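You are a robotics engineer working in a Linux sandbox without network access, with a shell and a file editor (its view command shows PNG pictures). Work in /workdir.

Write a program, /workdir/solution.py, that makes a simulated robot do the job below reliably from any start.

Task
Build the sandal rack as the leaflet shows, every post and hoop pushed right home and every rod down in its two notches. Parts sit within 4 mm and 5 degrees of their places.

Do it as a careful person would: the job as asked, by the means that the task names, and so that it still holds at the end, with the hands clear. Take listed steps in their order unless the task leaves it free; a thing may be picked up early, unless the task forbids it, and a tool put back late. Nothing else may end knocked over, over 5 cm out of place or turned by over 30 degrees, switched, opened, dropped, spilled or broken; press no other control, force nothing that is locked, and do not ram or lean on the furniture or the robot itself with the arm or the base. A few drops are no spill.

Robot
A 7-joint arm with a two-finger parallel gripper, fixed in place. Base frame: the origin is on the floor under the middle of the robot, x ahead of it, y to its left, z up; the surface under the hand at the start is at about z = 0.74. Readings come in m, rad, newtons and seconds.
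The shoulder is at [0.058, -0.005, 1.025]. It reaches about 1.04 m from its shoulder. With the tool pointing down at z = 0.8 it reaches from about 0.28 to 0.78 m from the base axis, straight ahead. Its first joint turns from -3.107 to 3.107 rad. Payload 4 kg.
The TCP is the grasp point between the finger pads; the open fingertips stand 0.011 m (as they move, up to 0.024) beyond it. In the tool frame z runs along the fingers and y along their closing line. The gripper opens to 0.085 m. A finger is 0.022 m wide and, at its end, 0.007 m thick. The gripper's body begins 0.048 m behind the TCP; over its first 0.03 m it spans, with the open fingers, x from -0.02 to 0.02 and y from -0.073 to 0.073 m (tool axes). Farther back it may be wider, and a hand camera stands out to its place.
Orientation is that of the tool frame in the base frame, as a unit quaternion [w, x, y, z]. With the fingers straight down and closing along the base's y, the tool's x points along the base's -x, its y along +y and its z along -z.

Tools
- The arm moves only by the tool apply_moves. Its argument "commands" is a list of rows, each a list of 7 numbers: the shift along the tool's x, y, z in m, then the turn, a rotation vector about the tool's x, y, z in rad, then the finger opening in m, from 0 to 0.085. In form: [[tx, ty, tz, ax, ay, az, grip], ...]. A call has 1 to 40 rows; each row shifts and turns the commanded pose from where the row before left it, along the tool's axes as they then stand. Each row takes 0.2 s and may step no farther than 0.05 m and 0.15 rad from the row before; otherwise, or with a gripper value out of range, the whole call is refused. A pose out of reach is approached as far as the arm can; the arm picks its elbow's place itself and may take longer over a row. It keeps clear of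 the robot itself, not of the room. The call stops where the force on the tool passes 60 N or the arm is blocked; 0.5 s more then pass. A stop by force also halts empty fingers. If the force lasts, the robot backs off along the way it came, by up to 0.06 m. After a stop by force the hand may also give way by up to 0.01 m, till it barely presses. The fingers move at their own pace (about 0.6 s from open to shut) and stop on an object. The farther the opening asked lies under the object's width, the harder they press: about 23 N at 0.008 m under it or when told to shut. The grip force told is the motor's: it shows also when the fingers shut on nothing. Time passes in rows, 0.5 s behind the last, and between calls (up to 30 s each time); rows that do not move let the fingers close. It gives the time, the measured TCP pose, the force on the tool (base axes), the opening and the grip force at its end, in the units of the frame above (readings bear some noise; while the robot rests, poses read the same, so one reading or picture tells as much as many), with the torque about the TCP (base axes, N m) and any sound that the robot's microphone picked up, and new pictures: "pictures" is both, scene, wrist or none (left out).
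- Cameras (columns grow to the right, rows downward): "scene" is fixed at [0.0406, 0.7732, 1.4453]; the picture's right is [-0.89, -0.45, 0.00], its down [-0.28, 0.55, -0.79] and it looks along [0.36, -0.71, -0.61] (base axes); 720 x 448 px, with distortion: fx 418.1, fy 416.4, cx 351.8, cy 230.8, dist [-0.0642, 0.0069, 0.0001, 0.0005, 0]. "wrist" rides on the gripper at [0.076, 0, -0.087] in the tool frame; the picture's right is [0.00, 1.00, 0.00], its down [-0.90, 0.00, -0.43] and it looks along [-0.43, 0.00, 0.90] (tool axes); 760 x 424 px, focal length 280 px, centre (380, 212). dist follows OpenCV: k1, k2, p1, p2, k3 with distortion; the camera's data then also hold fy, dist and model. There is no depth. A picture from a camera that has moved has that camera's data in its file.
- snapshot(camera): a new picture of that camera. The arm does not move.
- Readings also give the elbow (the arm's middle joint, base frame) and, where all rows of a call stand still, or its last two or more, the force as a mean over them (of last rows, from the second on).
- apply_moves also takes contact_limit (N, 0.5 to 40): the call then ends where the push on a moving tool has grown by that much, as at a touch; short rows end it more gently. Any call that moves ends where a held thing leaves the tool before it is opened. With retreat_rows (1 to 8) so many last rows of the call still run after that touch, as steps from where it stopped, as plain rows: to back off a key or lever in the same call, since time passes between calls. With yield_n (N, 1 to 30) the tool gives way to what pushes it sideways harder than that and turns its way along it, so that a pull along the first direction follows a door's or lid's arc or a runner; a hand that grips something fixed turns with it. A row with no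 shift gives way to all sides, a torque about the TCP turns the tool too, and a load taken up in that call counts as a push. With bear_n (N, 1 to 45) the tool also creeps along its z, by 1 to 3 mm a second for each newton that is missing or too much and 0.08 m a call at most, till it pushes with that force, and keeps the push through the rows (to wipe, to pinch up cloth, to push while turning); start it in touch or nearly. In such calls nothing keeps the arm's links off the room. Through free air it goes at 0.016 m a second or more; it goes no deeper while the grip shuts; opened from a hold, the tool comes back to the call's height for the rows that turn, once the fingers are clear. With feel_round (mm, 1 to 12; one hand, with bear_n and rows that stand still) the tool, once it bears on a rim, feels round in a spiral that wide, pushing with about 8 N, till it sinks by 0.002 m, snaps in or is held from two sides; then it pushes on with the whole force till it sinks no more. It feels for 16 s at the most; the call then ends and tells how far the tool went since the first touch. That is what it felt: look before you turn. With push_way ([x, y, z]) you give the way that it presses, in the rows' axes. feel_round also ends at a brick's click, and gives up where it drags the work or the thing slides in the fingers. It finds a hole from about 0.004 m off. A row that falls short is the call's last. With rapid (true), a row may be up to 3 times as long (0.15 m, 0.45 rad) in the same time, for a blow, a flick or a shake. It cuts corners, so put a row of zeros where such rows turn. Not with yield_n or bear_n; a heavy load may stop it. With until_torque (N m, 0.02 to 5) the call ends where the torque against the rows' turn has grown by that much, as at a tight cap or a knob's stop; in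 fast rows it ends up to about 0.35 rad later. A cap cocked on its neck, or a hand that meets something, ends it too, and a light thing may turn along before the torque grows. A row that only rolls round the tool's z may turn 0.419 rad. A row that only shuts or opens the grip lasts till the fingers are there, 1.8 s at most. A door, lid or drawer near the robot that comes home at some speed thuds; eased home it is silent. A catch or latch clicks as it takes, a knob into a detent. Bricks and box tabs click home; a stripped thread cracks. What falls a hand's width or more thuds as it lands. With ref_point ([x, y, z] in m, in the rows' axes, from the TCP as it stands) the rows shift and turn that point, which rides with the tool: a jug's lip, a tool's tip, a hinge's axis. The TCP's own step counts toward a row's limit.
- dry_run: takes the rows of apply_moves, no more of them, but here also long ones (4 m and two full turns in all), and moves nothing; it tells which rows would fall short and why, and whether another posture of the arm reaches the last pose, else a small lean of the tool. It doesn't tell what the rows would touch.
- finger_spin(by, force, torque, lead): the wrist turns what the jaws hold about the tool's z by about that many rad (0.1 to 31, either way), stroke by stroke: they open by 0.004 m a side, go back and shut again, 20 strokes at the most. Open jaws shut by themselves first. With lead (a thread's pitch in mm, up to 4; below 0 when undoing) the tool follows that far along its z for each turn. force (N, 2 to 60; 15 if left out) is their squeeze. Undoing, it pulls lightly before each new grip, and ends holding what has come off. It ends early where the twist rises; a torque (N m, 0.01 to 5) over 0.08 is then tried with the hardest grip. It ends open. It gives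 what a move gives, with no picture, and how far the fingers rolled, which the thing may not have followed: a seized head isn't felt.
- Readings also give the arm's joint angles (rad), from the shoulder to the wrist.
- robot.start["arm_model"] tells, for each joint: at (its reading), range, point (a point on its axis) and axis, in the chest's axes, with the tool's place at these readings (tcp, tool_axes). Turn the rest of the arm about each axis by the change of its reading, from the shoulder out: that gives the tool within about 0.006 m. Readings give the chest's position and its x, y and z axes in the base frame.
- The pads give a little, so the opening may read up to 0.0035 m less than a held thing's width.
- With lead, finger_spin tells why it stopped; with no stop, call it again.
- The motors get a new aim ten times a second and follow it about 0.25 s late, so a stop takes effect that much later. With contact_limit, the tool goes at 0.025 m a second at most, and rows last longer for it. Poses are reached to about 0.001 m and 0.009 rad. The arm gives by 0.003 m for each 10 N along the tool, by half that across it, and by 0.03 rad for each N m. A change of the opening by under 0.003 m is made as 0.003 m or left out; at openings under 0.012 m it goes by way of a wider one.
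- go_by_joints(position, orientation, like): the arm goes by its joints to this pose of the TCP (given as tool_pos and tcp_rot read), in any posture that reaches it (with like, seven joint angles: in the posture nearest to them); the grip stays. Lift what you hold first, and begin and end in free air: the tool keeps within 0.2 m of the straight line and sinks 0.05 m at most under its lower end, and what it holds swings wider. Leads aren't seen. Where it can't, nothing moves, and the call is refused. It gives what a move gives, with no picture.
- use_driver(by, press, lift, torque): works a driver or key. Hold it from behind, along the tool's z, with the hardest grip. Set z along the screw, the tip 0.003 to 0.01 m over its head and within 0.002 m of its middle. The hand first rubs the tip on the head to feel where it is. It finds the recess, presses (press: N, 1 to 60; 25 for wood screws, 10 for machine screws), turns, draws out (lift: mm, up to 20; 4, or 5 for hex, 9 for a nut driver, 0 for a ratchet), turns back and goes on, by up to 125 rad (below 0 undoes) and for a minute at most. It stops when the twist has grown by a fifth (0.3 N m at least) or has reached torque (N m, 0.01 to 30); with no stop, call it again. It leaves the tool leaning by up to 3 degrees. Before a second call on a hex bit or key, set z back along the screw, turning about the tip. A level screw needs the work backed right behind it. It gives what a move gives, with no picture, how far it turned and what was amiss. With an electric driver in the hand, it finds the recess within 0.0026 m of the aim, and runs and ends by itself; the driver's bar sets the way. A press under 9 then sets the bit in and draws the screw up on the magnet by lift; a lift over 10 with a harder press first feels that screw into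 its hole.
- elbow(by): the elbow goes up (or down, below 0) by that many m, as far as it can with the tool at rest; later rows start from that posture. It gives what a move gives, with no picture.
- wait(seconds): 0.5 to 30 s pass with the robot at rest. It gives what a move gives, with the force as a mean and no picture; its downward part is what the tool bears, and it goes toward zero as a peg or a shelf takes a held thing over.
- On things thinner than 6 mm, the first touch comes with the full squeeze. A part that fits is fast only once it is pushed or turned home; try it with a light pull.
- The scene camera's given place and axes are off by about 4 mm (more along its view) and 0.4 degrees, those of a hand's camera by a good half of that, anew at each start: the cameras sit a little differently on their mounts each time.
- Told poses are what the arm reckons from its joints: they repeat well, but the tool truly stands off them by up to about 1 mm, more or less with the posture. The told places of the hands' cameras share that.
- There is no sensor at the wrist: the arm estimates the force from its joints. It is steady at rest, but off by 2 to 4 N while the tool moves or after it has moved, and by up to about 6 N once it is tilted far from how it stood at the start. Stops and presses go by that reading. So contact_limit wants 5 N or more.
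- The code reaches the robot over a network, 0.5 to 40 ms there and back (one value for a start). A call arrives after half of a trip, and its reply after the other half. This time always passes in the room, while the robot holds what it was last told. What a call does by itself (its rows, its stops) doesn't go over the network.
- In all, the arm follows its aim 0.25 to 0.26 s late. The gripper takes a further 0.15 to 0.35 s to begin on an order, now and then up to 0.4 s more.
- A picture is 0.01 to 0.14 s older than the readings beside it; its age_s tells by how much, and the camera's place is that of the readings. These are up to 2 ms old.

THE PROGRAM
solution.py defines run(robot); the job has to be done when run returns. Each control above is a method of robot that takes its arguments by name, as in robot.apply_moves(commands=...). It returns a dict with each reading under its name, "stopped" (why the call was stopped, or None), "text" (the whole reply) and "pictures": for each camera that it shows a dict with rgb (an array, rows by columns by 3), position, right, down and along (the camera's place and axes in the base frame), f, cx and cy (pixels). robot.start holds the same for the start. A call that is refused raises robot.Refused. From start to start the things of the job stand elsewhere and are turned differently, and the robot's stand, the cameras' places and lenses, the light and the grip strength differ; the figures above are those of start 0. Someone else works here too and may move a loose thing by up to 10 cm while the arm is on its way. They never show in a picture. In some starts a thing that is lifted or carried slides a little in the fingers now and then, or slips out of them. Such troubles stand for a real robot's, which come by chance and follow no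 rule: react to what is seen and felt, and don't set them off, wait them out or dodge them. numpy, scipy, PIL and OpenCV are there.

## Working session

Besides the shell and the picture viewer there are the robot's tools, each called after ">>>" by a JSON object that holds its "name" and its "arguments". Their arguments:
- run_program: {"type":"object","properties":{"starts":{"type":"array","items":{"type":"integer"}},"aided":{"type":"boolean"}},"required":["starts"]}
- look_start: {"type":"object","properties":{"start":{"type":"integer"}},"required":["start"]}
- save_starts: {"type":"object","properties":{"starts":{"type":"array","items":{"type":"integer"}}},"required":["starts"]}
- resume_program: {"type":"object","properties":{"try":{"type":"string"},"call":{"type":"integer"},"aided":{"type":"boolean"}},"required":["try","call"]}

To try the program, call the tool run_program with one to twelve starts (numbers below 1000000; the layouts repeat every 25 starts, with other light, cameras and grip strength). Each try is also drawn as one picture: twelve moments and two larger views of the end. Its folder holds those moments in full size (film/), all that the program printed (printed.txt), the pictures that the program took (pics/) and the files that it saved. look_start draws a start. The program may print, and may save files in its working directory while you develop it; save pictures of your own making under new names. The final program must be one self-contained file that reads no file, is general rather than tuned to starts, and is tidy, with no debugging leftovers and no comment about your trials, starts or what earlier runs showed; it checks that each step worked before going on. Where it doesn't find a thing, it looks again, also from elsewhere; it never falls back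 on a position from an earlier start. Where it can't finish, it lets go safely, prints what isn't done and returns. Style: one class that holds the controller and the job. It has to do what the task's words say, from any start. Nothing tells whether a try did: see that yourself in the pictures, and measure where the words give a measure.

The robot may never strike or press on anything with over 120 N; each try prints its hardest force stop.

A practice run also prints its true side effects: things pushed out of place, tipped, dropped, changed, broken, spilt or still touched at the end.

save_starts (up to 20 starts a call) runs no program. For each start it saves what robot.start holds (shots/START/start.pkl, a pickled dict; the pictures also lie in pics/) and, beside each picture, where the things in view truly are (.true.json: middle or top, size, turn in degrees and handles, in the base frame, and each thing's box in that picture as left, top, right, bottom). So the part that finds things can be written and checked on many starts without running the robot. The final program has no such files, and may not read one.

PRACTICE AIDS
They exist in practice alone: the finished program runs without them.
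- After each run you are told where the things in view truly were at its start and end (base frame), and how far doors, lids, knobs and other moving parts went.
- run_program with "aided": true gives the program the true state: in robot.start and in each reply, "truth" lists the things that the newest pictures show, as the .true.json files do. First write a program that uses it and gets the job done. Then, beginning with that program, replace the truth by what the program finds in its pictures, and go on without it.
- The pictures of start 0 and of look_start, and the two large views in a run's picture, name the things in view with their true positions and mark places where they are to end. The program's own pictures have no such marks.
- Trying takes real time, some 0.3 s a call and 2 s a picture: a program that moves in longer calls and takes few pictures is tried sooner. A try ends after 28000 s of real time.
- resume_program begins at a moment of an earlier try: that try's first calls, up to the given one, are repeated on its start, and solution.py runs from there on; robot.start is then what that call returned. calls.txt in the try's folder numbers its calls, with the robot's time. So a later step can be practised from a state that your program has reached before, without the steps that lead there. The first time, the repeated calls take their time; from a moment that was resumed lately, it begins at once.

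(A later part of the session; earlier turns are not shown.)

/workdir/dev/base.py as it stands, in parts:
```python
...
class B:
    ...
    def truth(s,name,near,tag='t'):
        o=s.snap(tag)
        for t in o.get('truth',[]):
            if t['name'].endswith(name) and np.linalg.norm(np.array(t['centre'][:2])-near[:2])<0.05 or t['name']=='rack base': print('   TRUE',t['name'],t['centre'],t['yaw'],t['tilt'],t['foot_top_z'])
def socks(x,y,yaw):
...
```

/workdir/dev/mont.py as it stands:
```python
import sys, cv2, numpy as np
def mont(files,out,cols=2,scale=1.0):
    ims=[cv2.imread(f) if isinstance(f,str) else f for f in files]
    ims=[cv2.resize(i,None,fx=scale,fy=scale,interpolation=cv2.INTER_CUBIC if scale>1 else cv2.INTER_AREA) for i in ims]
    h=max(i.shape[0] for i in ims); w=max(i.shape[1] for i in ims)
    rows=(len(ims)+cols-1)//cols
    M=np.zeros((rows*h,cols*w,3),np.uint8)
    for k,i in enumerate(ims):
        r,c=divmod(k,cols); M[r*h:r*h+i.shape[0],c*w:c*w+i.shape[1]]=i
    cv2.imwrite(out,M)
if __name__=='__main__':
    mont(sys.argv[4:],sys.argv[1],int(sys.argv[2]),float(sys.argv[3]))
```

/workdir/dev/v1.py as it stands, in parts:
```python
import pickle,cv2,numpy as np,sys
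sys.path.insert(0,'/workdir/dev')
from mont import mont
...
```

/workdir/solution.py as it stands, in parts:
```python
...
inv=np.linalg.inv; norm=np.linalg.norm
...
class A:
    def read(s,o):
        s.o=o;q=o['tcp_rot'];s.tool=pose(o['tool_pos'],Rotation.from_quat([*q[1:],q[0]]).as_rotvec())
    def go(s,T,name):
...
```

>>> {"name": "run_program", "arguments": {"starts": [14,17,18,21,523,1011], "aided": true}}

```text
start 14: the program ran to its end; ended at 68 s after 18 calls; force stops 0; side effects: none; picture: runs/009_start14/film.png
truly, at the start (base frame, m): rack base middle [0.506, -0.103, 0.755], turned -81.0 degrees; short post middle [0.333, -0.395, 0.806], turned -90.0 degrees; short post middle [0.333, -0.445, 0.806], turned -90.0 degrees; short post middle [0.333, -0.495, 0.806], turned -90.0 degrees; short post middle [0.333, -0.545, 0.806], turned -90.0 degrees; side rail middle [0.672, -0.37, 0.762], turned -106.0 degrees; side rail middle [0.316, -0.204, 0.762], turned -172.0 degrees; shelf rod middle [0.27, 0.267, 0.749], turned -91.0 degrees; shelf rod middle [0.34, 0.342, 0.758], turned -92.0 degrees; shelf rod middle [0.408, 0.34, 0.758], turned -90.0 degrees; short post middle [0.387, -0.395, 0.806], turned -90.0 degrees; short post middle [0.387, -0.445, 0.806], turned -90.0 degrees; short post middle [0.387, -0.495, 0.806], turned -90.0 degrees; short post middle [0.387, -0.545, 0.806], turned -90.0 degrees; side rail middle [0.508, -0.483, 0.762], turned -61.0 degrees; side rail middle [0.546, -0.605, 0.762], turned 83.0 degrees
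truly, at the end (base frame, m): rack base middle [0.506, -0.103, 0.755], turned -81.0 degrees; short post middle [0.333, -0.395, 0.806], turned -90.0 degrees; short post middle [0.333, -0.445, 0.806], turned -90.0 degrees; short post middle [0.333, -0.495, 0.806], turned -90.0 degrees; short post middle [0.333, -0.545, 0.806], turned -90.0 degrees; side rail middle [0.672, -0.37, 0.762], turned -106.0 degrees; side rail middle [0.316, -0.204, 0.762], turned -172.0 degrees; shelf rod middle [0.27, 0.267, 0.749], turned -91.0 degrees; shelf rod middle [0.34, 0.342, 0.758], turned -92.0 degrees; shelf rod middle [0.408, 0.34, 0.758], turned -90.0 degrees; short post middle [0.387, -0.395, 0.806], turned -90.0 degrees; short post middle [0.387, -0.445, 0.806], turned -90.0 degrees; short post middle [0.387, -0.495, 0.806], turned -90.0 degrees; short post middle [0.387, -0.545, 0.806], turned -90.0 degrees; side rail middle [0.508, -0.483, 0.762], turned -61.0 degrees; side rail middle [0.546, -0.605, 0.762], turned 83.0 degrees
[-0.045, 0.328, 0.035, 1.286, -0.009, 1.529, 0.01] 7.7
ca4 None [-1.587, 0.232, -1.503, 2.531, 1.649, 0.269, -1.939]

start 17: the program ran to its end; ended at 67 s after 18 calls; force stops 0; side effects: none; picture: runs/009_start17/film.png
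truly, at the start (base frame, m): rack base middle [0.465, -0.138, 0.755], turned -86.0 degrees; short post middle [0.283, -0.445, 0.806], turned -90.0 degrees; short post middle [0.283, -0.495, 0.806], turned -90.0 degrees; short post middle [0.283, -0.545, 0.806], turned -90.0 degrees; short post middle [0.283, -0.595, 0.806], turned -90.0 degrees; side rail middle [0.264, -0.294, 0.762], turned 1.0 degrees; side rail middle [0.638, -0.543, 0.762], turned -95.0 degrees; shelf rod middle [0.224, 0.251, 0.749], turned -92.0 degrees; shelf rod middle [0.313, 0.29, 0.758], turned -90.0 degrees; shelf rod middle [0.358, 0.29, 0.758], turned -90.0 degrees; short post middle [0.337, -0.445, 0.806], turned -90.0 degrees; short post middle [0.337, -0.495, 0.806], turned -90.0 degrees; short post middle [0.337, -0.545, 0.806], turned -90.0 degrees; short post middle [0.337, -0.595, 0.806], turned -90.0 degrees; side rail middle [0.426, -0.482, 0.762], turned -171.0 degrees; side rail middle [0.592, -0.409, 0.762], turned 102.0 degrees
truly, at the end (base frame, m): rack base middle [0.465, -0.138, 0.755], turned -86.0 degrees; short post middle [0.283, -0.445, 0.806], turned -90.0 degrees; short post middle [0.283, -0.495, 0.806], turned -90.0 degrees; short post middle [0.283, -0.545, 0.806], turned -90.0 degrees; short post middle [0.283, -0.595, 0.806], turned -90.0 degrees; side rail middle [0.264, -0.294, 0.762], turned 1.0 degrees; side rail middle [0.638, -0.543, 0.762], turned -95.0 degrees; shelf rod middle [0.224, 0.251, 0.749], turned -92.0 degrees; shelf rod middle [0.313, 0.29, 0.758], turned -90.0 degrees; shelf rod middle [0.358, 0.29, 0.758], turned -90.0 degrees; short post middle [0.337, -0.445, 0.806], turned -90.0 degrees; short post middle [0.337, -0.495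, 0.806], turned -90.0 degrees; short post middle [0.337, -0.545, 0.806], turned -90.0 degrees; short post middle [0.337, -0.595, 0.806], turned -90.0 degrees; side rail middle [0.426, -0.482, 0.762], turned -171.0 degrees; side rail middle [0.592, -0.409, 0.762], turned 102.0 degrees
[-0.391, 0.33, -0.005, 1.283, 0.005, 1.529, -0.003] 7.8
ca4 None [-1.894, 0.262, -1.733, 2.532, 1.323, 0.319, -1.772]

start 18: the program ran to its end; ended at 68 s after 18 calls; force stops 0; side effects: none; picture: runs/009_start18/film.png
truly, at the start (base frame, m): rack base middle [0.471, 0.026, 0.755], turned -79.0 degrees; short post middle [0.333, -0.295, 0.806], turned -90.0 degrees; short post middle [0.333, -0.345, 0.806], turned -90.0 degrees; short post middle [0.333, -0.395, 0.806], turned -90.0 degrees; short post middle [0.333, -0.445, 0.806], turned -90.0 degrees; side rail middle [0.507, -0.221, 0.762], turned -96.0 degrees; side rail middle [0.72, -0.284, 0.762], turned 89.0 degrees; shelf rod middle [0.272, 0.406, 0.749], turned -95.0 degrees; shelf rod middle [0.364, 0.44, 0.758], turned -90.0 degrees; shelf rod middle [0.409, 0.44, 0.758], turned -90.0 degrees; short post middle [0.387, -0.295, 0.806], turned -90.0 degrees; short post middle [0.387, -0.345, 0.806], turned -90.0 degrees; short post middle [0.387, -0.395, 0.806], turned -90.0 degrees; short post middle [0.387, -0.445, 0.806], turned -90.0 degrees; side rail middle [0.607, -0.433, 0.762], turned -31.0 degrees; side rail middle [0.399, -0.522, 0.762], turned -75.0 degrees
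truly, at the end (base frame, m): rack base middle [0.471, 0.026, 0.755], turned -79.0 degrees; short post middle [0.333, -0.295, 0.806], turned -90.0 degrees; short post middle [0.333, -0.345, 0.806], turned -90.0 degrees; short post middle [0.333, -0.395, 0.806], turned -90.0 degrees; short post middle [0.333, -0.445, 0.806], turned -90.0 degrees; side rail middle [0.507, -0.221, 0.762], turned -96.0 degrees; side rail middle [0.72, -0.284, 0.762], turned 89.0 degrees; shelf rod middle [0.272, 0.406, 0.749], turned -95.0 degrees; shelf rod middle [0.364, 0.44, 0.758], turned -90.0 degrees; shelf rod middle [0.409, 0.44, 0.758], turned -90.0 degrees; short post middle [0.387, -0.295, 0.806], turned -90.0 degrees; short post middle [0.387, -0.345, 0.806], turned -90.0 degrees; short post middle [0.387, -0.395, 0.806], turned -90.0 degrees; short post middle [0.387, -0.445, 0.806], turned -90.0 degrees; side rail middle [0.607, -0.433, 0.762], turned -31.0 degrees; side rail middle [0.399, -0.522, 0.762], turned -75.0 degrees
[-0.358, 0.332, -0.073, 1.283, 0.023, 1.527, -0.017] 7.9
ca4 None [-1.51, 0.356, -1.833, 2.531, 1.26, 0.45, -1.817]

start 21: the program ran to its end; ended at 66 s after 18 calls; force stops 0; side effects: none; picture: runs/009_start21/film.png
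truly, at the start (base frame, m): rack base middle [0.414, -0.12, 0.755], turned -97.0 degrees; short post middle [0.283, -0.445, 0.806], turned -90.0 degrees; short post middle [0.283, -0.495, 0.806], turned -90.0 degrees; short post middle [0.283, -0.545, 0.806], turned -90.0 degrees; short post middle [0.283, -0.595, 0.806], turned -90.0 degrees; side rail middle [0.522, -0.356, 0.762], turned -87.0 degrees; side rail middle [0.514, -0.523, 0.762], turned 95.0 degrees; shelf rod middle [0.221, 0.215, 0.749], turned -90.0 degrees; shelf rod middle [0.29, 0.291, 0.758], turned -88.0 degrees; shelf rod middle [0.358, 0.29, 0.758], turned -90.0 degrees; short post middle [0.337, -0.445, 0.806], turned -90.0 degrees; short post middle [0.337, -0.495, 0.806], turned -90.0 degrees; short post middle [0.337, -0.545, 0.806], turned -90.0 degrees; short post middle [0.337, -0.595, 0.806], turned -90.0 degrees; side rail middle [0.378, -0.439, 0.762], turned 3.0 degrees; side rail middle [0.504, -0.667, 0.762], turned 77.0 degrees
truly, at the end (base frame, m): rack base middle [0.414, -0.12, 0.755], turned -97.0 degrees; short post middle [0.283, -0.445, 0.806], turned -90.0 degrees; short post middle [0.283, -0.495, 0.806], turned -90.0 degrees; short post middle [0.283, -0.545, 0.806], turned -90.0 degrees; short post middle [0.283, -0.595, 0.806], turned -90.0 degrees; side rail middle [0.522, -0.356, 0.762], turned -87.0 degrees; side rail middle [0.514, -0.523, 0.762], turned 95.0 degrees; shelf rod middle [0.221, 0.215, 0.749], turned -90.0 degrees; shelf rod middle [0.29, 0.291, 0.758], turned -88.0 degrees; shelf rod middle [0.358, 0.29, 0.758], turned -90.0 degrees; short post middle [0.337, -0.445, 0.806], turned -90.0 degrees; short post middle [0.337, -0.495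, 0.806], turned -90.0 degrees; short post middle [0.337, -0.545, 0.806], turned -90.0 degrees; short post middle [0.337, -0.595, 0.806], turned -90.0 degrees; side rail middle [0.378, -0.439, 0.762], turned 3.0 degrees; side rail middle [0.504, -0.667, 0.762], turned 77.0 degrees
[-0.496, 0.33, 0.047, 1.281, -0.014, 1.534, 0.014] 7.6
ca4 None [-0.909, -0.162, -0.487, 2.532, -0.365, 0.309, -0.346]

start 523: the program ran to its end; ended at 67 s after 18 calls; force stops 0; side effects: none; picture: runs/009_start523/film.png
truly, at the start (base frame, m): rack base middle [0.447, -0.04, 0.755], turned -177.0 degrees; short post middle [0.333, -0.445, 0.806], turned -90.0 degrees; short post middle [0.333, -0.495, 0.806], turned -90.0 degrees; short post middle [0.333, -0.545, 0.806], turned -90.0 degrees; short post middle [0.333, -0.595, 0.806], turned -90.0 degrees; side rail middle [0.546, -0.379, 0.762], turned 88.0 degrees; side rail middle [0.551, -0.585, 0.762], turned 74.0 degrees; shelf rod middle [0.318, 0.29, 0.758], turned -90.0 degrees; shelf rod middle [0.363, 0.29, 0.758], turned -90.0 degrees; shelf rod middle [0.408, 0.29, 0.758], turned -90.0 degrees; short post middle [0.387, -0.445, 0.806], turned -90.0 degrees; short post middle [0.387, -0.495, 0.806], turned -90.0 degrees; short post middle [0.387, -0.545, 0.806], turned -90.0 degrees; short post middle [0.387, -0.595, 0.806], turned -90.0 degrees; side rail middle [0.295, -0.626, 0.762], turned -179.0 degrees; side rail middle [0.664, -0.714, 0.762], turned -117.0 degrees
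truly, at the end (base frame, m): rack base middle [0.447, -0.04, 0.755], turned -177.0 degrees; short post middle [0.333, -0.445, 0.806], turned -90.0 degrees; short post middle [0.333, -0.495, 0.806], turned -90.0 degrees; short post middle [0.333, -0.545, 0.806], turned -90.0 degrees; short post middle [0.333, -0.595, 0.806], turned -90.0 degrees; side rail middle [0.546, -0.379, 0.762], turned 88.0 degrees; side rail middle [0.551, -0.585, 0.762], turned 74.0 degrees; shelf rod middle [0.318, 0.29, 0.758], turned -90.0 degrees; shelf rod middle [0.363, 0.29, 0.758], turned -90.0 degrees; shelf rod middle [0.408, 0.29, 0.758], turned -90.0 degrees; short post middle [0.387, -0.445, 0.806], turned -90.0 degrees; short post middle [0.387, -0.495, 0.806], turned -90.0 degrees; short post middle [0.387, -0.545, 0.806], turned -90.0 degrees; short post middle [0.387, -0.595, 0.806], turned -90.0 degrees; side rail middle [0.295, -0.626, 0.762], turned -179.0 degrees; side rail middle [0.664, -0.714, 0.762], turned -117.0 degrees
[-0.173, 0.333, -0.031, 1.279, 0.01, 1.532, -0.01] 8.3
ca4 None [-1.656, 0.45, -1.941, 2.532, 1.206, 0.613, -1.944]

start 1011: the program ran to its end; ended at 68 s after 18 calls; force stops 0; side effects: none; picture: runs/009_start1011/film.png
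truly, at the start (base frame, m): rack base middle [0.398, -0.167, 0.755], turned 87.0 degrees; short post middle [0.283, -0.495, 0.806], turned -90.0 degrees; short post middle [0.283, -0.545, 0.806], turned -90.0 degrees; short post middle [0.283, -0.595, 0.806], turned -90.0 degrees; short post middle [0.283, -0.645, 0.806], turned -90.0 degrees; side rail middle [0.537, -0.41, 0.762], turned -79.0 degrees; side rail middle [0.478, -0.491, 0.762], turned 90.0 degrees; shelf rod middle [0.223, 0.235, 0.749], turned -84.0 degrees; shelf rod middle [0.313, 0.24, 0.758], turned -90.0 degrees; shelf rod middle [0.358, 0.24, 0.758], turned -90.0 degrees; short post middle [0.337, -0.495, 0.806], turned -90.0 degrees; short post middle [0.337, -0.545, 0.806], turned -90.0 degrees; short post middle [0.337, -0.595, 0.806], turned -90.0 degrees; short post middle [0.337, -0.645, 0.806], turned -90.0 degrees; side rail middle [0.488, -0.588, 0.762], turned -86.0 degrees; side rail middle [0.505, -0.744, 0.762], turned 95.0 degrees
truly, at the end (base frame, m): rack base middle [0.398, -0.167, 0.755], turned 87.0 degrees; short post middle [0.283, -0.495, 0.806], turned -90.0 degrees; short post middle [0.283, -0.545, 0.806], turned -90.0 degrees; short post middle [0.283, -0.595, 0.806], turned -90.0 degrees; short post middle [0.283, -0.645, 0.806], turned -90.0 degrees; side rail middle [0.537, -0.41, 0.762], turned -79.0 degrees; side rail middle [0.478, -0.491, 0.762], turned 90.0 degrees; shelf rod middle [0.223, 0.235, 0.749], turned -84.0 degrees; shelf rod middle [0.313, 0.24, 0.758], turned -90.0 degrees; shelf rod middle [0.358, 0.24, 0.758], turned -90.0 degrees; short post middle [0.337, -0.495, 0.806], turned -90.0 degrees; short post middle [0.337, -0.545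, 0.806], turned -90.0 degrees; short post middle [0.337, -0.595, 0.806], turned -90.0 degrees; short post middle [0.337, -0.645, 0.806], turned -90.0 degrees; side rail middle [0.488, -0.588, 0.762], turned -86.0 degrees; side rail middle [0.505, -0.744, 0.762], turned 95.0 degrees
[-1.044, 0.333, -0.04, 1.281, 0.014, 1.531, -0.01] 6.8
ca4 None [-2.016, 0.492, -1.99, 2.531, 1.162, 0.675, -1.962]
```

```bash
cd /workdir; cp solution.py dev/survey_collect.py
cat > dev/t3.py <<'E'
from v1 import *
ims=[]
for st in (14,17,18,21,523,1011):
    L=pickle.load(open(f'/workdir/runs/009_start{st}/log.pkl','rb'))
    X,Y=np.meshgrid(np.arange(1.05,0.1,-0.002),np.arange(0.8,-1.0,-0.002),indexing='ij'); P=np.dstack([X,Y,0*X+0.75])
    S=[]
    for k in range(8):
        w=L[f'sv{k}']['pictures']['wrist']; M=np.array([w['right'],w['down'],w['along']]).T; Q=(P-w['position'])@M
        uv=(Q[...,:2]/Q[...,2:]*w['f']+[379.5,211.5]).astype(np.float32)
        im=w['rgb'].astype(np.float32); im[260:,:280]=np.nan; im[260:,475:]=np.nan; im[390:]=np.nan
        S.append(cv2.remap(im,uv[...,0],uv[...,1],cv2.INTER_LINEAR,borderValue=(np.nan,)*3))
    ims.append(np.nan_to_num(np.nanmedian(S,0)).astype(np.uint8)[:,:,::-1])
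mont(ims,'/workdir/pics/a.png',3,0.72)
ims=[]
for st in (17,18,1011):
    L=pickle.load(open(f'/workdir/runs/009_start{st}/log.pkl','rb'))
    ims+=[L[k]['pictures']['wrist']['rgb'][:,:,::-1] for k in ('sv7','po0','sv0')]
mont(ims,'/workdir/pics/b.png',3,0.85)
E
cd dev; python3 t3.py 2>/dev/null
```

```text
(no output)
```

View /workdir/pics/a.png

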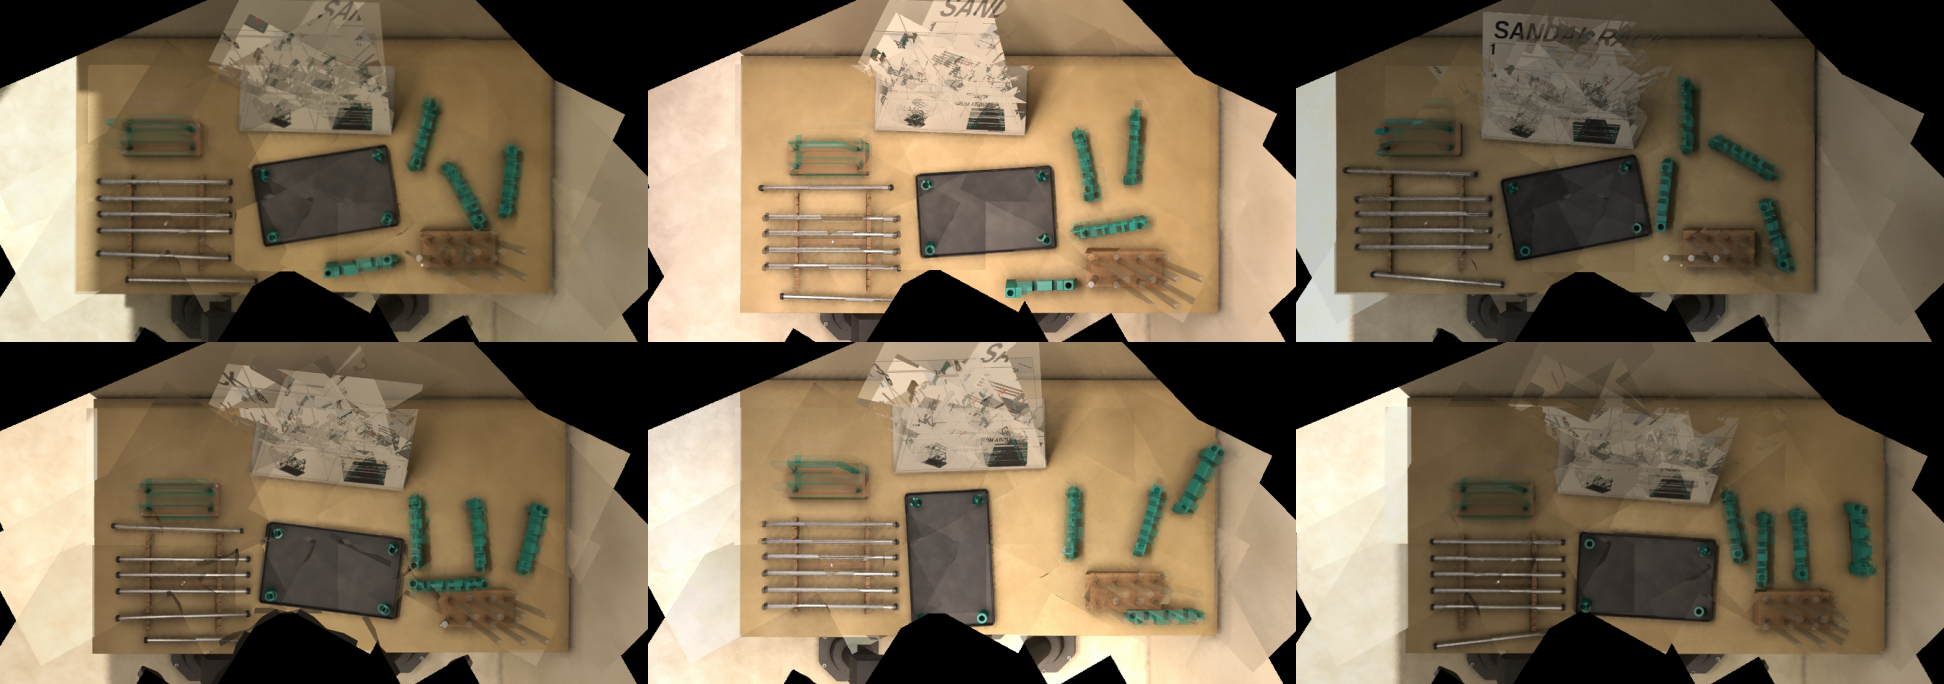

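View /workdir/pics/b.png

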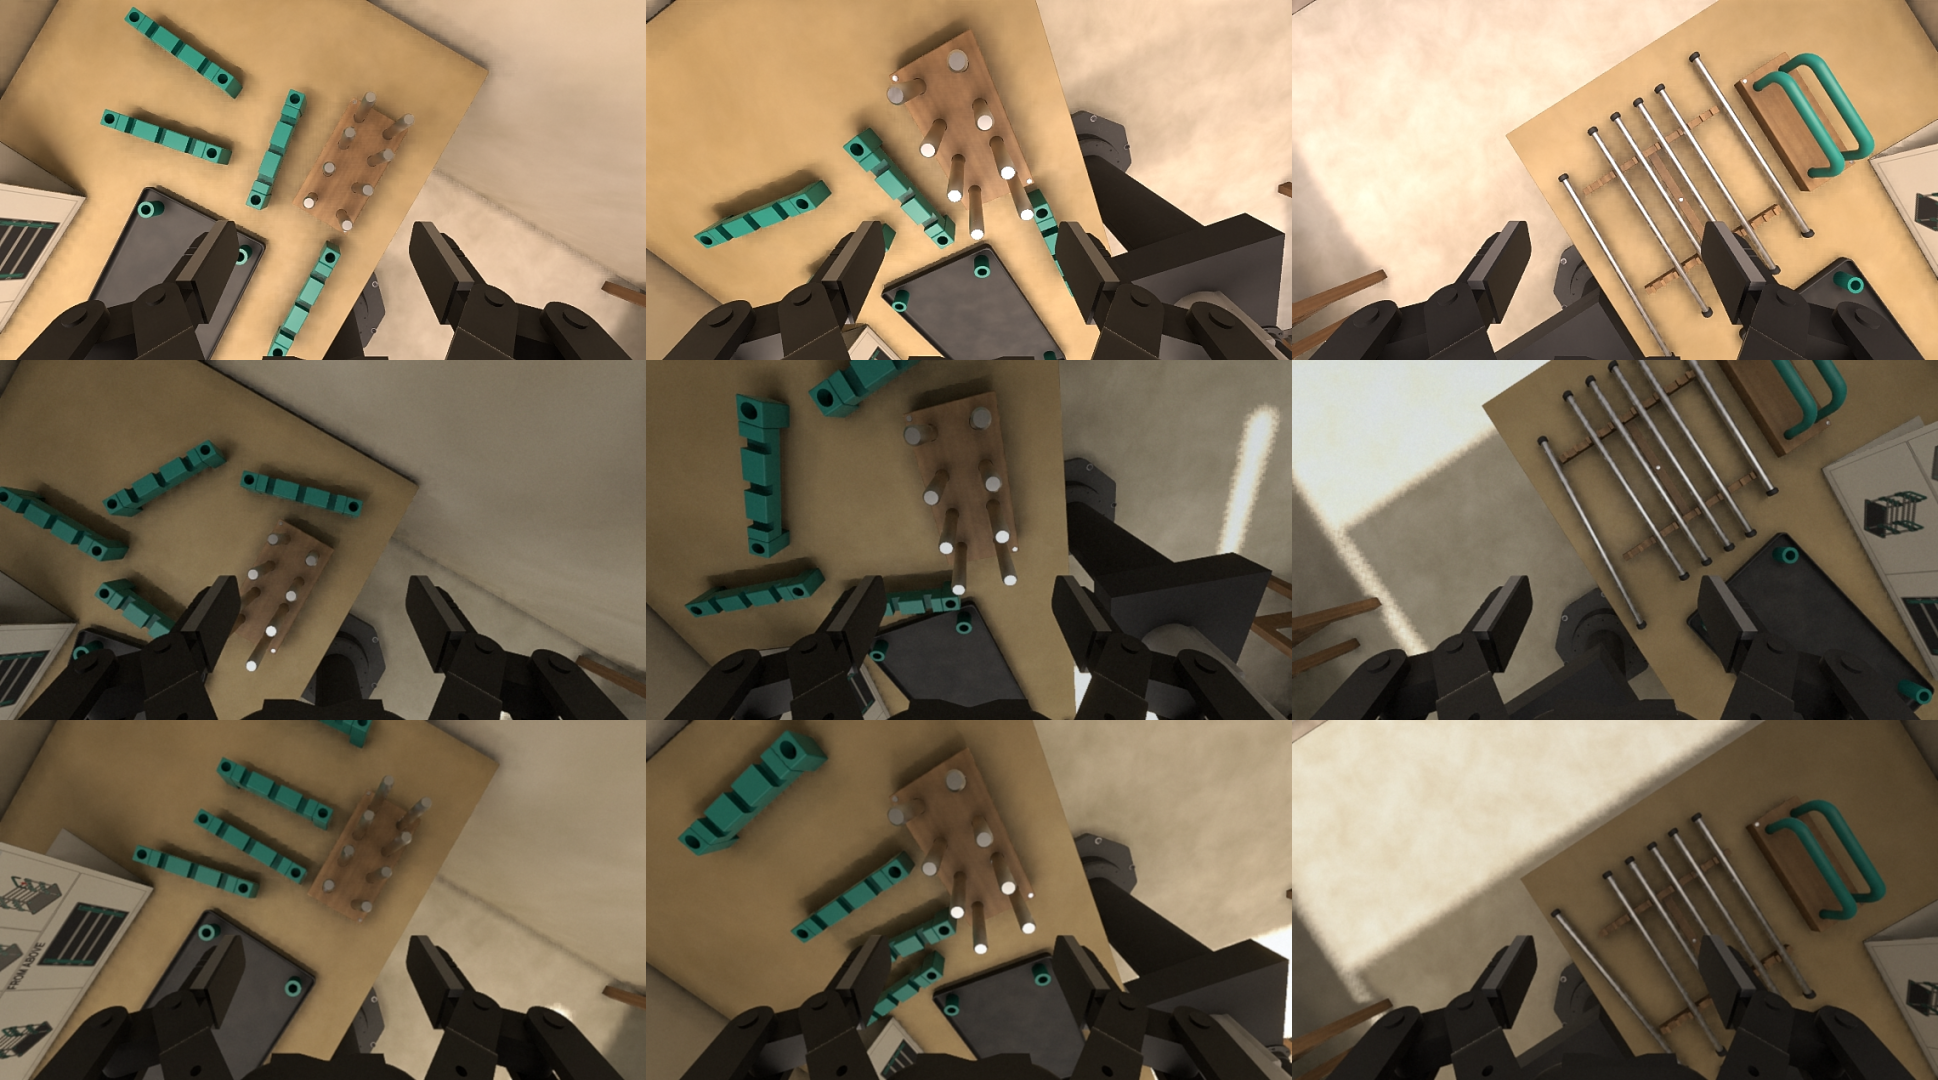

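```bash
cd /workdir; cat > src/a_head.py <<'E'
"""Builds the sandal rack in the leaflet's order: 4 posts, 2 rails, 3 rods, the same again, 2 hoops.

All parts are found with the wrist camera by matching their outlines. A part is measured where it
lies, again in the fingers before it is fitted, and once more after it has been let go.
Poses are 4 x 4 matrices in metres. A part's own x runs along its length.
"""
from itertools import product
from types import SimpleNamespace as Record

import cv2
import numpy as np
from numpy.linalg import inv, norm
from scipy.optimize import least_squares
from scipy.spatial.transform import Rotation

MM = 0.001
PI = np.pi


def pose(shift=(0, 0, 0), turn=(0, 0, 0)):
    T = np.eye(4)
    T[:3, :3] = cv2.Rodrigues(np.array(turn, float))[0]
    T[:3, 3] = shift
    return T


def rotvec(T):
    return Rotation.from_matrix(T[:3, :3]).as_rotvec()


def moved(T, points):
    return np.asarray(points) @ T[:3, :3].T + T[:3, 3]


def raised(T, height):
    return pose((0, 0, height)) @ T


def unit(v):
    return v / np.maximum(norm(v, axis=-1, keepdims=True), 1e-12)


def circle(centre, axis, radius, count=32):
    """Points of a circle, and the directions from its centre to them."""
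    axis = unit(np.array(axis, float))
    u = unit(np.cross(axis, (0, 1, 0)))
    angle = np.linspace(0, 2 * PI, count, endpoint=False)[:, None]
    spokes = np.cos(angle) * u + np.sin(angle) * np.cross(axis, u)
    return centre + radius * spokes, spokes


def lathe(centre, axis, profile):
    """Points of a turned solid; the profile lists (way along the axis, radius)."""
    return np.vstack([circle(centre + way * np.array(axis), axis, r)[0] for way, r in profile])


def block(xs, ys, zs, bevel=0.0):
    corners = np.array(list(product(xs, ys, zs)), float)
    inward = -np.sign(corners - corners.mean(0)) * bevel
    return np.unique(np.vstack([corners + inward * (1 - keep) for keep in np.eye(3)]), axis=0)


# Colour weights that tell an edge's inner side from its outer one. Chrome may differ in any way.
TEAL, DARK, LIGHT, CHROME = (-0.8, 0.56, 0.24), (-0.58, -0.58, -0.58), (0, 1, 0), (0, 0, 0)


def shape(solids, rims=(), creases=(), spacing=3.0):
    """A part, given in mm: convex solids (points, colour), and the sharp edges on its faces.

    A rim is (centre, face normal, radius, colour); a crease is (one end, other end, outward).
    """
    marks = []
    for centre, face, radius, colour in rims:
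        marks += [(p * MM, out, face, colour) for p, out in zip(*circle(centre, face, radius, 40))]
    for one, other, out in creases:
        marks += [(p * MM, out, (0, 0, 1), DARK) for p in np.linspace(one, other, 8)]
    solids = [(points * MM, colour) for points, colour in solids]
    return Record(solids=solids, marks=np.array(marks, float).reshape(-1, 4, 3), spacing=spacing * MM,
                  points=np.vstack([points for points, _ in solids]),
                  boxes=np.array([(points.min(0), points.max(0)) for points, _ in solids]))


def make_shapes():
    x, z, both = np.array((1, 0, 0)), np.array((0, 0, 1)), (-1, 1)
    sockets = [np.array((160 * i, 85 * j, 0)) for i, j in product(both, both)]
    tray = np.vstack([lathe((178 * i, 103 * j, 0), z, ((1, 12), (11, 12))) for i, j in product(both, both)])
    teeth = [block((i * a, i * b), (-13, 13), (-4, 22), 0.8) for i in both for a, b in ((6.5, 43.5), (56.5, 74))]
    ends = [block((72 * i, 98 * i), (-13, 13), (-22, 22), 0.8) for i in both]
    bend = [circle((60 + 25 * np.sin(a), 0, 25 * np.cos(a) - 25), (np.cos(a), 0, -np.sin(a)), 8)[0]
            for a in np.linspace(0, PI / 2, 6)] + [lathe((85, 0, 0), z, ((-62, 8), (-70, 6.2)))]
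    rings = [ring * (-1, 1, 1) for ring in bend[::-1]] + bend
    return {
        "base": shape([(tray, DARK)] + [(lathe(c, z, ((5, 13), (31, 13))), TEAL) for c in sockets],
                      [(c + 31 * z, z, r, colour) for c in sockets for r, colour in ((13.1, LIGHT), (8, DARK))],
                      spacing=8),
        "post": shape([(lathe(0, x, ((-60, 6.2), (-52, 8), (52, 8), (60, 6.2))), CHROME)],
                      [(60 * i * x, i * x, 6.2, CHROME) for i in both], spacing=2.5),
        "rail": shape([(p, TEAL) for p in teeth + ends + [block((-74, 74), (-13, 13), (-4, 12), 0.8)]],
                      [((85 * i, 0, 22 * j), j * z, 8.1, DARK) for i, j in product(both, both)],
                      [((n + 6.5 * i, -10, 22), (n + 6.5 * i, 10, 22), i * x) for n in (-50, 0, 50) for i in both]),
        "rod": shape([(lathe(0, x, ((-179.5, 6), (179.5, 6))), CHROME)]
                     + [(lathe(0, i * x, ((179.5, 9), (184.5, 9))), DARK) for i in both]),
        "hoop": shape([(np.vstack(pair), TEAL) for pair in zip(rings, rings[1:])], spacing=2.5),
        "post stand": shape([(block((-100, 100), (-52, 52), (0, 30)), CHROME)]),
        "hoop stand": shape([(block((-110, 110), (-45, 45), (0, 24)), CHROME)]),
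    }


SHAPES = make_shapes()
DOWN = pose(turn=(PI, 0, 0))
UPRIGHT = pose(turn=(0, -PI / 2, 0))


class RackBuilder:
E
cat > src/c_see.py <<'E'
    # ---------------------------------------------------------------- measuring in pictures

    @staticmethod
    def tip_reach(gap):
        """How far the fingertips stand beyond the TCP; they swing forward as they close."""
        return np.sqrt(0.0575 ** 2 - (gap / 2 - 0.0057) ** 2) - 0.0333

    def hand_boxes(self, gap):
        """Fingers, links, body, wrist and cameras as boxes in the tool frame."""
        tip, half = self.tip_reach(gap) / MM, gap / 2 / MM
        knuckle = half + 31
        steps = [(11, half, half + 8, 0, 10), (11, half, half + 12, 10, 22), (11, half, half + 18, 22, 38),
                 (15, half + 1, half + 26, 38, 45), (20, min(half, 30), knuckle + 1, 45, 60),
                 (20, min(half, 18), max(knuckle, (knuckle + 68) / 2), 60, 75), (20, 6, max(knuckle, 67), 75, 105)]
        boxes = [((-w, min(i * a, i * b), tip - top), (w, max(i * a, i * b), tip - low))
                 for w, a, b, low, top in steps for i in (-1, 1)]
        boxes += [((-31, -38, -85), (31, 38, -63)), ((-44, -44, -310), (44, 44, -85)),
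                  ((44, -24, -125), (104, 24, -72)), ((44, -48, -190), (85, 48, -145))]
        return np.array(boxes) * MM

    def camera(self, view):
        return view.told @ self.mount

    @staticmethod
    def pixels(view, points):
        """Where points of the camera's own frame lie in its picture."""
        return points[..., :2] / np.maximum(points[..., 2:], 1e-4) * view.f + view.centre

    @staticmethod
    def behind(boxes, eye, points):
        """Which points have one of the boxes between them and the eye."""
        ray = (points - eye)[:, None]
        ray = np.where(abs(ray) < 1e-9, 1e-9, ray)
        a, b = (boxes[:, 0] - eye) / ray, (boxes[:, 1] - eye) / ray
        enter, leave = np.minimum(a, b).max(2), np.maximum(a, b).min(2)
        return ((enter < leave) & (enter < 1) & (enter > 0)).any(1)

    def silhouette(self, form, eye):
        """Edge points of a shape as seen from the eye: place, outward normal and colour of each."""
        edges, cones = [], []
        for (points, colour), (low, high) in zip(form.solids, form.boxes):
            axis = unit(np.clip(eye, low, high) - eye + 1e-9)
            side = unit(np.cross(axis, (0.31, 0.57, 0.76)))
            rays = points - eye
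            flat = rays @ np.c_[side, np.cross(axis, side)] / np.maximum(rays @ axis, 1e-4)[:, None]
            loop = cv2.convexHull((flat * 1000).astype(np.float32), returnPoints=False)[:, 0]
            corner = rays[np.r_[loop, loop[0]]]
            normals = unit(np.cross(corner[:-1], corner[1:]))
            normals *= -np.sign(normals @ rays.mean(0))[:, None]
            run = np.r_[0, np.cumsum(norm(np.diff(corner, axis=0), axis=1))]
            at = np.arange(0.0005, run[-1], min(form.spacing, run[-1] / 40))
            k = np.searchsorted(run, at) - 1
            places = eye + corner[k] + unit(corner[k + 1] - corner[k]) * (at - run[k])[:, None]
            edges.append(np.stack([places, normals[k], np.tile(colour, (len(k), 1))], 1))
            cones.append(normals)
        owner = np.repeat(np.arange(len(edges)), [len(e) for e in edges])
        edges = np.vstack(edges)
        outside = edges[:, 0] + 0.001 * edges[:, 1]
        keep = np.ones(len(edges), bool)
        for k, (_, colour) in enumerate(form.solids):
            covered = (((outside - eye) @ cones[k].T).max(1) < 0) & (owner != k)
            alike = (edges[:, 2] == colour).all(1)
            if not alike.all():
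                covered &= alike | self.behind(form.boxes[k:k + 1], eye, outside)
            keep &= ~covered
        place, out, face, colour = form.marks.transpose(1, 0, 2)
        normals = unit(np.cross(np.cross(face, out), place - eye))
        normals *= np.sign((normals * out).sum(1))[:, None]
        facing = (unit(eye - place) * face).sum(1) > 0.25
        return np.vstack([edges[keep], np.stack([place, normals, colour], 1)[facing]])

    def edge_profiles(self, part, T, view, width):
        """For each visible edge point of a part at pose T: how strong an edge lies how far off it."""
        camera = self.camera(view)
        to_camera = inv(camera) @ T
        edges = self.silhouette(SHAPES[part.kind], inv(to_camera)[:3, 3])
        spots = self.pixels(view, moved(to_camera, edges[:, 0]))
        edges = edges[((spots > 3) & (spots < view.size - 4)).all(1)]
        world = moved(T, edges[:, 0] + 0.001 * edges[:, 1])
        hidden = np.zeros(len(edges), bool)
        covers = [(view.tool, self.hand_boxes(view.gap)[:-2])]
        covers += [(other.pose, SHAPES[other.kind].boxes) for other in self.things
                   if other is not part and other is not view.held and other is not self.held]
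        if view.held not in (None, part):
            covers.append((view.tool @ view.held.grip, SHAPES[view.held.kind].boxes))
        for where, boxes in covers:
            back = inv(where)
            hidden |= self.behind(boxes, moved(back, camera[:3, 3]), moved(back, world))
        place, normal, colour = edges[~hidden].transpose(1, 0, 2)
        if not len(place):
            return None
        seen, across = moved(to_camera, place), (normal @ to_camera[:3, :3].T)[:, :2]
        spots, way = self.pixels(view, seen), unit(across)
        steps = np.arange(-2 * width - 1, 2 * width + 2) / 2
        grid = (spots[:, None] + steps[:, None] * way[:, None]).astype(np.float32)
        tones = cv2.remap(view.image, grid, None, cv2.INTER_CUBIC, borderMode=cv2.BORDER_REPLICATE)
        fall = (tones[:, :-2] - tones[:, 2:]) / (tones.mean((1, 2), keepdims=True) + 0.25 * view.level)
        strength = np.where(colour.any(1)[:, None], np.maximum((fall * colour[:, None]).sum(2), 0), norm(fall, axis=2))
        gain = normal * (view.f / seen[:, 2] / norm(across, axis=1))[:, None]
        return Record(place=place, gain=gain, strength=strength.astype(np.float32), spots=spots, way=way)

    @staticmethod
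    def nearest_edges(strength):
        """Offset in pixels of the best edge near the middle of each profile, and its weight."""
        middle = strength.shape[1] // 2
        inner, rows = strength[:, 1:-1], np.arange(len(strength))
        peaks = inner * ((inner >= strength[:, :-2]) & (inner > strength[:, 2:]))
        k = (peaks * np.exp(-((np.arange(1, 2 * middle) - middle) / 4.0) ** 2)).argmax(1)
        a, b, c = (strength[rows, k + i] for i in range(3))
        offset = (k + 1 - middle + np.clip(0.5 * (a - c) / np.minimum(a - 2 * b + c, -1e-9), -1, 1)) / 2
        return offset, np.clip((peaks[rows, k] - 0.015) / 0.06, 0, 1)

    def fit(self, part, views, spread, start=None, held=False):
        """Moves a part's model onto its edges in the views; gives the pose and the share of edges found.

        spread is how far it may be off along and about its own axes, or the tool's if it is held.
        """
        first = (part.grip if held else part.pose) if start is None else start
        frame = np.eye(4) if held else first
        spread, x = np.array(spread, float), np.zeros(6)
        T, quality, searches = first, 0.0, 2
        for step in range(searches + 3):
            width = (30, 10)[step] if step < searches else 3
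            found = [self.edge_profiles(part, v.tool @ T if held else T, v, width) for v in views]
            found = [f for f in found if f]
            if sum(len(f.place) for f in found) < 20:
                return first, 0.0
            place, gain, strength = (np.vstack([getattr(f, k) for f in found]) for k in ("place", "gain", "strength"))
            local = inv(frame) @ T
            gain = gain @ local[:3, :3].T
            slope = np.c_[gain, np.cross(moved(local, place), gain)] * spread
            if step < searches:
                x = x + self.search(slope, strength, x, 0.35 ** step)
            else:
                offset, weight = self.nearest_edges(strength)
                change = np.zeros(6)
                for _ in range(4):
                    w = weight / (1 + ((offset - slope @ change) / 0.6) ** 2) ** 2
                    change = np.linalg.solve(slope.T * w @ slope + np.eye(6), slope.T * w @ offset - x)
                x = x + change
                quality = float(np.mean((weight > 0.25) & (abs(offset - slope @ change) < 1.0)))
            T = frame @ pose((x * spread)[:3], (x * spread)[3:]) @ inv(frame) @ first
        return T, quality

    def search(self, slope, strength, x, scale):
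        """Annealed random search for the change of pose that puts most edge points on edges."""
        pick = self.random.permutation(len(slope))[:500]
        slope, merit = slope[pick].astype(np.float32), strength[pick] ** 2
        merit = merit / (merit + 0.06 ** 2)
        merit[:, [0, -1]] = 0
        length, rows = merit.shape[1], np.arange(len(merit))
        typical = np.percentile(norm(slope, axis=1), 80)
        best = np.zeros((1, 6))
        for size in scale * 0.5 ** np.arange(5):
            soft = cv2.GaussianBlur(merit, (0, 1), float(np.clip(0.4 * size * typical, 1, 6)))
            tries = best[self.random.integers(len(best), size=900)] + self.random.normal(size=(900, 6)) * size
            tries = np.vstack([best, tries])
            index = np.clip(2 * tries.astype(np.float32) @ slope.T + length / 2, 0, length - 1).astype(np.int32)
            score = soft[rows, index].mean(1) - 0.002 * ((tries + x) ** 2).sum(1)
            best = tries[np.argsort(-score)[:12]]
        return best[0]

    def solve_mount(self, views):
        """Finds how the camera really sits on the hand from views of the base from all round."""
        base, matches = self.base, []
        for view in views:
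            T, quality = self.fit(base, [view], (0.004, 0.004, 0.003, 0.005, 0.005, 0.01))
            edges = self.edge_profiles(base, T, view, 3)
            if quality > 0.5:
                offset, weight = self.nearest_edges(edges.strength)
                on_socket = (weight > 0.5) & (abs(offset) < 1) & (edges.place[:, 2] > 0.03)
                spots = edges.spots + offset[:, None] * edges.way
                matches.append((view, edges.place[on_socket], spots[on_socket], edges.way[on_socket]))
        if len(matches) < 4:
            return False
        spread = np.array((0.003, 0.003, 0.004, 0.006, 0.006, 0.006, 1, 1, 0.01, 0.002, 0.002, 1))

        def misfit(x):
            mount, T = pose(x[:3], x[3:6]), base.pose @ pose(x[6:9], x[9:])
            errors = [((self.pixels(v, moved(inv(v.told @ mount) @ T, place)) - spots) * way).sum(1)
                      for v, place, spots, way in matches]
            return np.concatenate(errors + [0.5 * x / spread])

        result = least_squares(misfit, np.zeros(12), loss="soft_l1", f_scale=0.5, x_scale="jac")
        if np.percentile(abs(result.fun), 85) > 0.9:
            return False
        x = result.x
        self.mount, base.pose = pose(x[:3], x[3:6]), base.pose @ pose(x[6:9], (0, 0, x[11]))
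        self.table = base.pose[2, 3]
        return True

E
cat > dev/off.py <<'E'
import sys,pickle,time,json
sys.path.insert(0,'/workdir/dev')
from mont import mont
import glob
exec(''.join(open(f).read() for f in sorted(glob.glob('/workdir/src/[a-y]_*.py'))))
np.set_printoptions(suppress=True,precision=2,linewidth=170)
CAMT=np.eye(4); CAMT[:3,3]=[0.0757,0,-0.0872]; CAMT[:3,:3]=Rotation.from_matrix(np.array([[0,1,0],[-0.9027,0,-0.4303],[-0.4303,0,0.9027]]).T).as_matrix()
def mkview(w,gap=0.085,held=None):
    T=np.eye(4); T[:3,:3]=Rotation.from_matrix(np.array([w['right'],w['down'],w['along']]).T).as_matrix(); T[:3,3]=w['position']
    im=cv2.GaussianBlur(w['rgb'].astype(np.float32),(0,0),0.7)
    return Record(told=T,tool=T@inv(CAMT),image=im,level=float(np.median(im)),f=w['f'],centre=np.array([w['cx'],w['cy']])-0.5,size=np.array(im.shape[1::-1]),gap=gap,held=held)
def blank():
    b=RackBuilder.__new__(RackBuilder); b.mount=np.eye(4); b.things=[]; b.held=None; b.random=np.random.default_rng(0); b.table=0.74; return b
def draw(b,parts,view,scale=2,held=False,crop=None):
    im=cv2.resize(np.clip(view.image*min(2,120/view.level),0,255).astype(np.uint8)[:,:,::-1],None,fx=scale,fy=scale,interpolation=cv2.INTER_CUBIC); A=[]
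    for part,T in parts:
        e=b.edge_profiles(part,view.tool@T if held else T,view,3)
        if not e: continue
        o,w=b.nearest_edges(e.strength); A.append(e.spots)
        for s,oo,ww in zip(e.spots,o,w): cv2.circle(im,tuple(np.round((s+0.5)*scale-0.5).astype(int).tolist()),1,(0,255,255) if ww>0.25 and abs(oo)<1 else (0,0,255),-1)
    if crop and A:
        c=(np.vstack(A).mean(0)*scale).astype(int); x=np.clip(c[0]-crop[0]//2,0,im.shape[1]-crop[0]); y=np.clip(c[1]-crop[1]//2,0,im.shape[0]-crop[1]); im=im[y:y+crop[1],x:x+crop[0]]
    return im
def truepose(t):
    k={'rack base':'base','short post':'post','side rail':'rail','shelf rod':'rod','end hoop':'hoop'}[t['name']]
    c=np.array(t['centre'],float); yaw=np.radians(t['yaw']+(90 if k in('rail','hoop') else 0))
    if k=='base': c[2]=0.74
    if k=='hoop': c[2]=t['foot_top_z'][1]-0.008
    return k,(pose(c)@UPRIGHT if k=='post' else pose(c,(0,0,yaw)))
E
cat > dev/t4.py <<'E'
from off import *
ims=[]
for st in (14,17,18,21,523,1011):
    L=pickle.load(open(f'/workdir/runs/009_start{st}/log.pkl','rb'))
    TT={}
    for o in L.values():
        for t in o['truth']: TT[(t['name'],tuple(t['centre']))]=t
    if st==14: print([t for t in TT.values() if 'hoop' in t['name']][:1])
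    b=blank(); b.things=[Record(kind=k,pose=T,id=i) for i,(k,T) in enumerate(map(truepose,TT.values()))]
    b.base=[t for t in b.things if t.kind=='base'][0]
    V={k:mkview(o['pictures']['wrist']) for k,o in L.items()}
    t=time.time(); ok=b.solve_mount([V[f'ca{i}'] for i in (0,1,2,3,5,6)]+[V['sv3'],V['sv5']]); print(st,ok,b.mount[:3,3]*1e3,rotvec(b.mount)*1e3,b.base.pose[:3,3]*1e3,time.time()-t,len(b.things))
    ok=b.solve_mount([V[f'ca{i}'] for i in (0,1,2,3,5,6)]); print(st,ok,b.mount[:3,3]*1e3,rotvec(b.mount)*1e3,b.base.pose[:3,3]*1e3)
    pickle.dump((b.mount,b.things),open(f'/workdir/runs/009_start{st}/cal.pkl','wb'))
    for kind,vs,sp in (('post',['po0','po1'],(0.002,.003,.003,0,.01,.01)),('rail',['sv4','sv5','sv6','sv7'],(.003,.003,.002,0,0,.02)),('rod',['sv0','sv1','sv2'],(.003,.003,.003,0,.01,.02)),('hoop',['sv0','sv1','sv2'],(.003,.003,.003,0.03,0,.02))):
        R=[]
        for p in b.things:
            if p.kind==kind:
                t=time.time();T,q=b.fit(p,[V[k] for k in vs],sp,start=pose((0.003,-0.003,0))@p.pose); R.append(np.r_[(T-p.pose)[:3,3]*1e3,q,time.time()-t]); p.pose=T
        if R: print('  ',kind,len(R),np.mean(R,0),np.std(R,0)[:4])
    if st in(18,523): ims+=[draw(b,[(p,p.pose) for p in b.things],V[k])[:650,300:1250] for k in('po0','sv2')]
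mont(ims,'/workdir/pics/a.png',2)
E
cd dev; python3 t4.py
```

```text
[]
14 True [ 0.98  1.3  -2.31] [-1.46 -2.36 -4.65] [ 505.72 -102.6   740.81] 0.49556946754455566 16
14 True [ 1.22  1.3  -2.35] [-1.64 -3.97 -0.24] [ 505.73 -102.56  740.95]
   post 8 [-0.12  0.6   0.46  0.8   0.05] [0.7  0.35 0.97 0.06]
   rail 4 [0.15 0.26 0.3  0.79 0.13] [0.96 0.52 0.82 0.05]
   rod 3 [-2.27  0.83 -5.28  0.47  0.09] [2.31 0.76 1.91 0.06]
17 True [-1.31 -0.86  4.43] [ 3.89  2.19 -3.96] [ 466.1  -137.94  739.92] 0.49932193756103516 16
17 True [-0.59 -0.79  4.45] [ 4.16 -0.26 -2.16] [ 466.08 -137.97  739.98]
   post 8 [ 0.63 -0.48 -0.31  0.89  0.05] [0.3  0.18 0.2  0.02]
   rail 4 [ 0.59 -0.67 -0.47  0.93  0.13] [0.27 0.43 0.32 0.03]
   rod 3 [ 0.77 -1.14 -1.55  0.64  0.08] [0.74 0.2  1.13 0.11]
18 True [ 2.16 -0.25  0.33] [-5.92 -6.43  2.11] [471.92  25.73 740.37] 0.5224323272705078 16
18 True [ 1.86 -0.32  0.1 ] [-6.39 -4.09 -4.66] [471.96  25.68 740.53]
   post 8 [ 0.22 -1.59 -0.89  0.78  0.05] [0.79 0.8  0.96 0.04]
   rail 4 [ 0.57 -1.22  0.76  0.76  0.13] [0.48 0.75 0.81 0.05]
   rod 3 [-1.13 -1.43 -1.83  0.43  0.09] [0.87 0.57 1.87 0.01]
21 True [-0.18  0.92 -5.97] [-0.79  3.49  0.31] [ 414.09 -120.7   739.84] 0.6091399192810059 16
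21 True [-0.03  1.13 -5.86] [0.09 3.04 0.37] [ 414.05 -120.69  739.76]
   post 8 [ 0.17 -0.49 -0.46  0.88  0.05] [0.3  0.12 0.11 0.03]
   rail 4 [ 0.65 -0.93 -0.21  0.92  0.13] [0.3  0.14 0.18 0.04]
   rod 3 [ 2.14 -0.12 -3.01  0.53  0.07] [4.09 0.7  2.45 0.18]
523 True [-0.64 -1.68  1.11] [-3.83  4.66 -2.38] [447.33 -39.13 739.82] 0.5423181056976318 16
523 True [-0.08 -1.7   1.21] [-3.72  2.18  1.21] [447.31 -39.15 739.69]
   post 8 [ 0.55  0.58 -1.16  0.85  0.04] [0.31 0.2  0.22 0.05]
   rail 4 [ 0.42 -0.01 -1.03  0.8   0.12] [0.74 0.15 0.96 0.04]
   rod 3 [ 2.04 -0.69 -1.94  0.44  0.08] [1.29 0.74 2.42 0.08]
1011 True [-0.22  0.24 -2.57] [-5.62 -4.59 -0.22] [ 397.22 -166.69  740.37] 0.5522184371948242 16
1011 True [-0.57  0.12 -2.61] [-6.18 -3.41 -0.79] [ 397.23 -166.67  740.36]
   post 8 [0.08 0.28 0.72 0.85 0.05] [0.34 0.17 0.28 0.03]
   rail 4 [-0.61 -0.37 -0.27  0.9   0.13] [0.28 0.55 0.02 0.02]
   rod 3 [ 1.89 -0.19 -2.62  0.56  0.07] [3.87 0.19 1.93 0.17]
```

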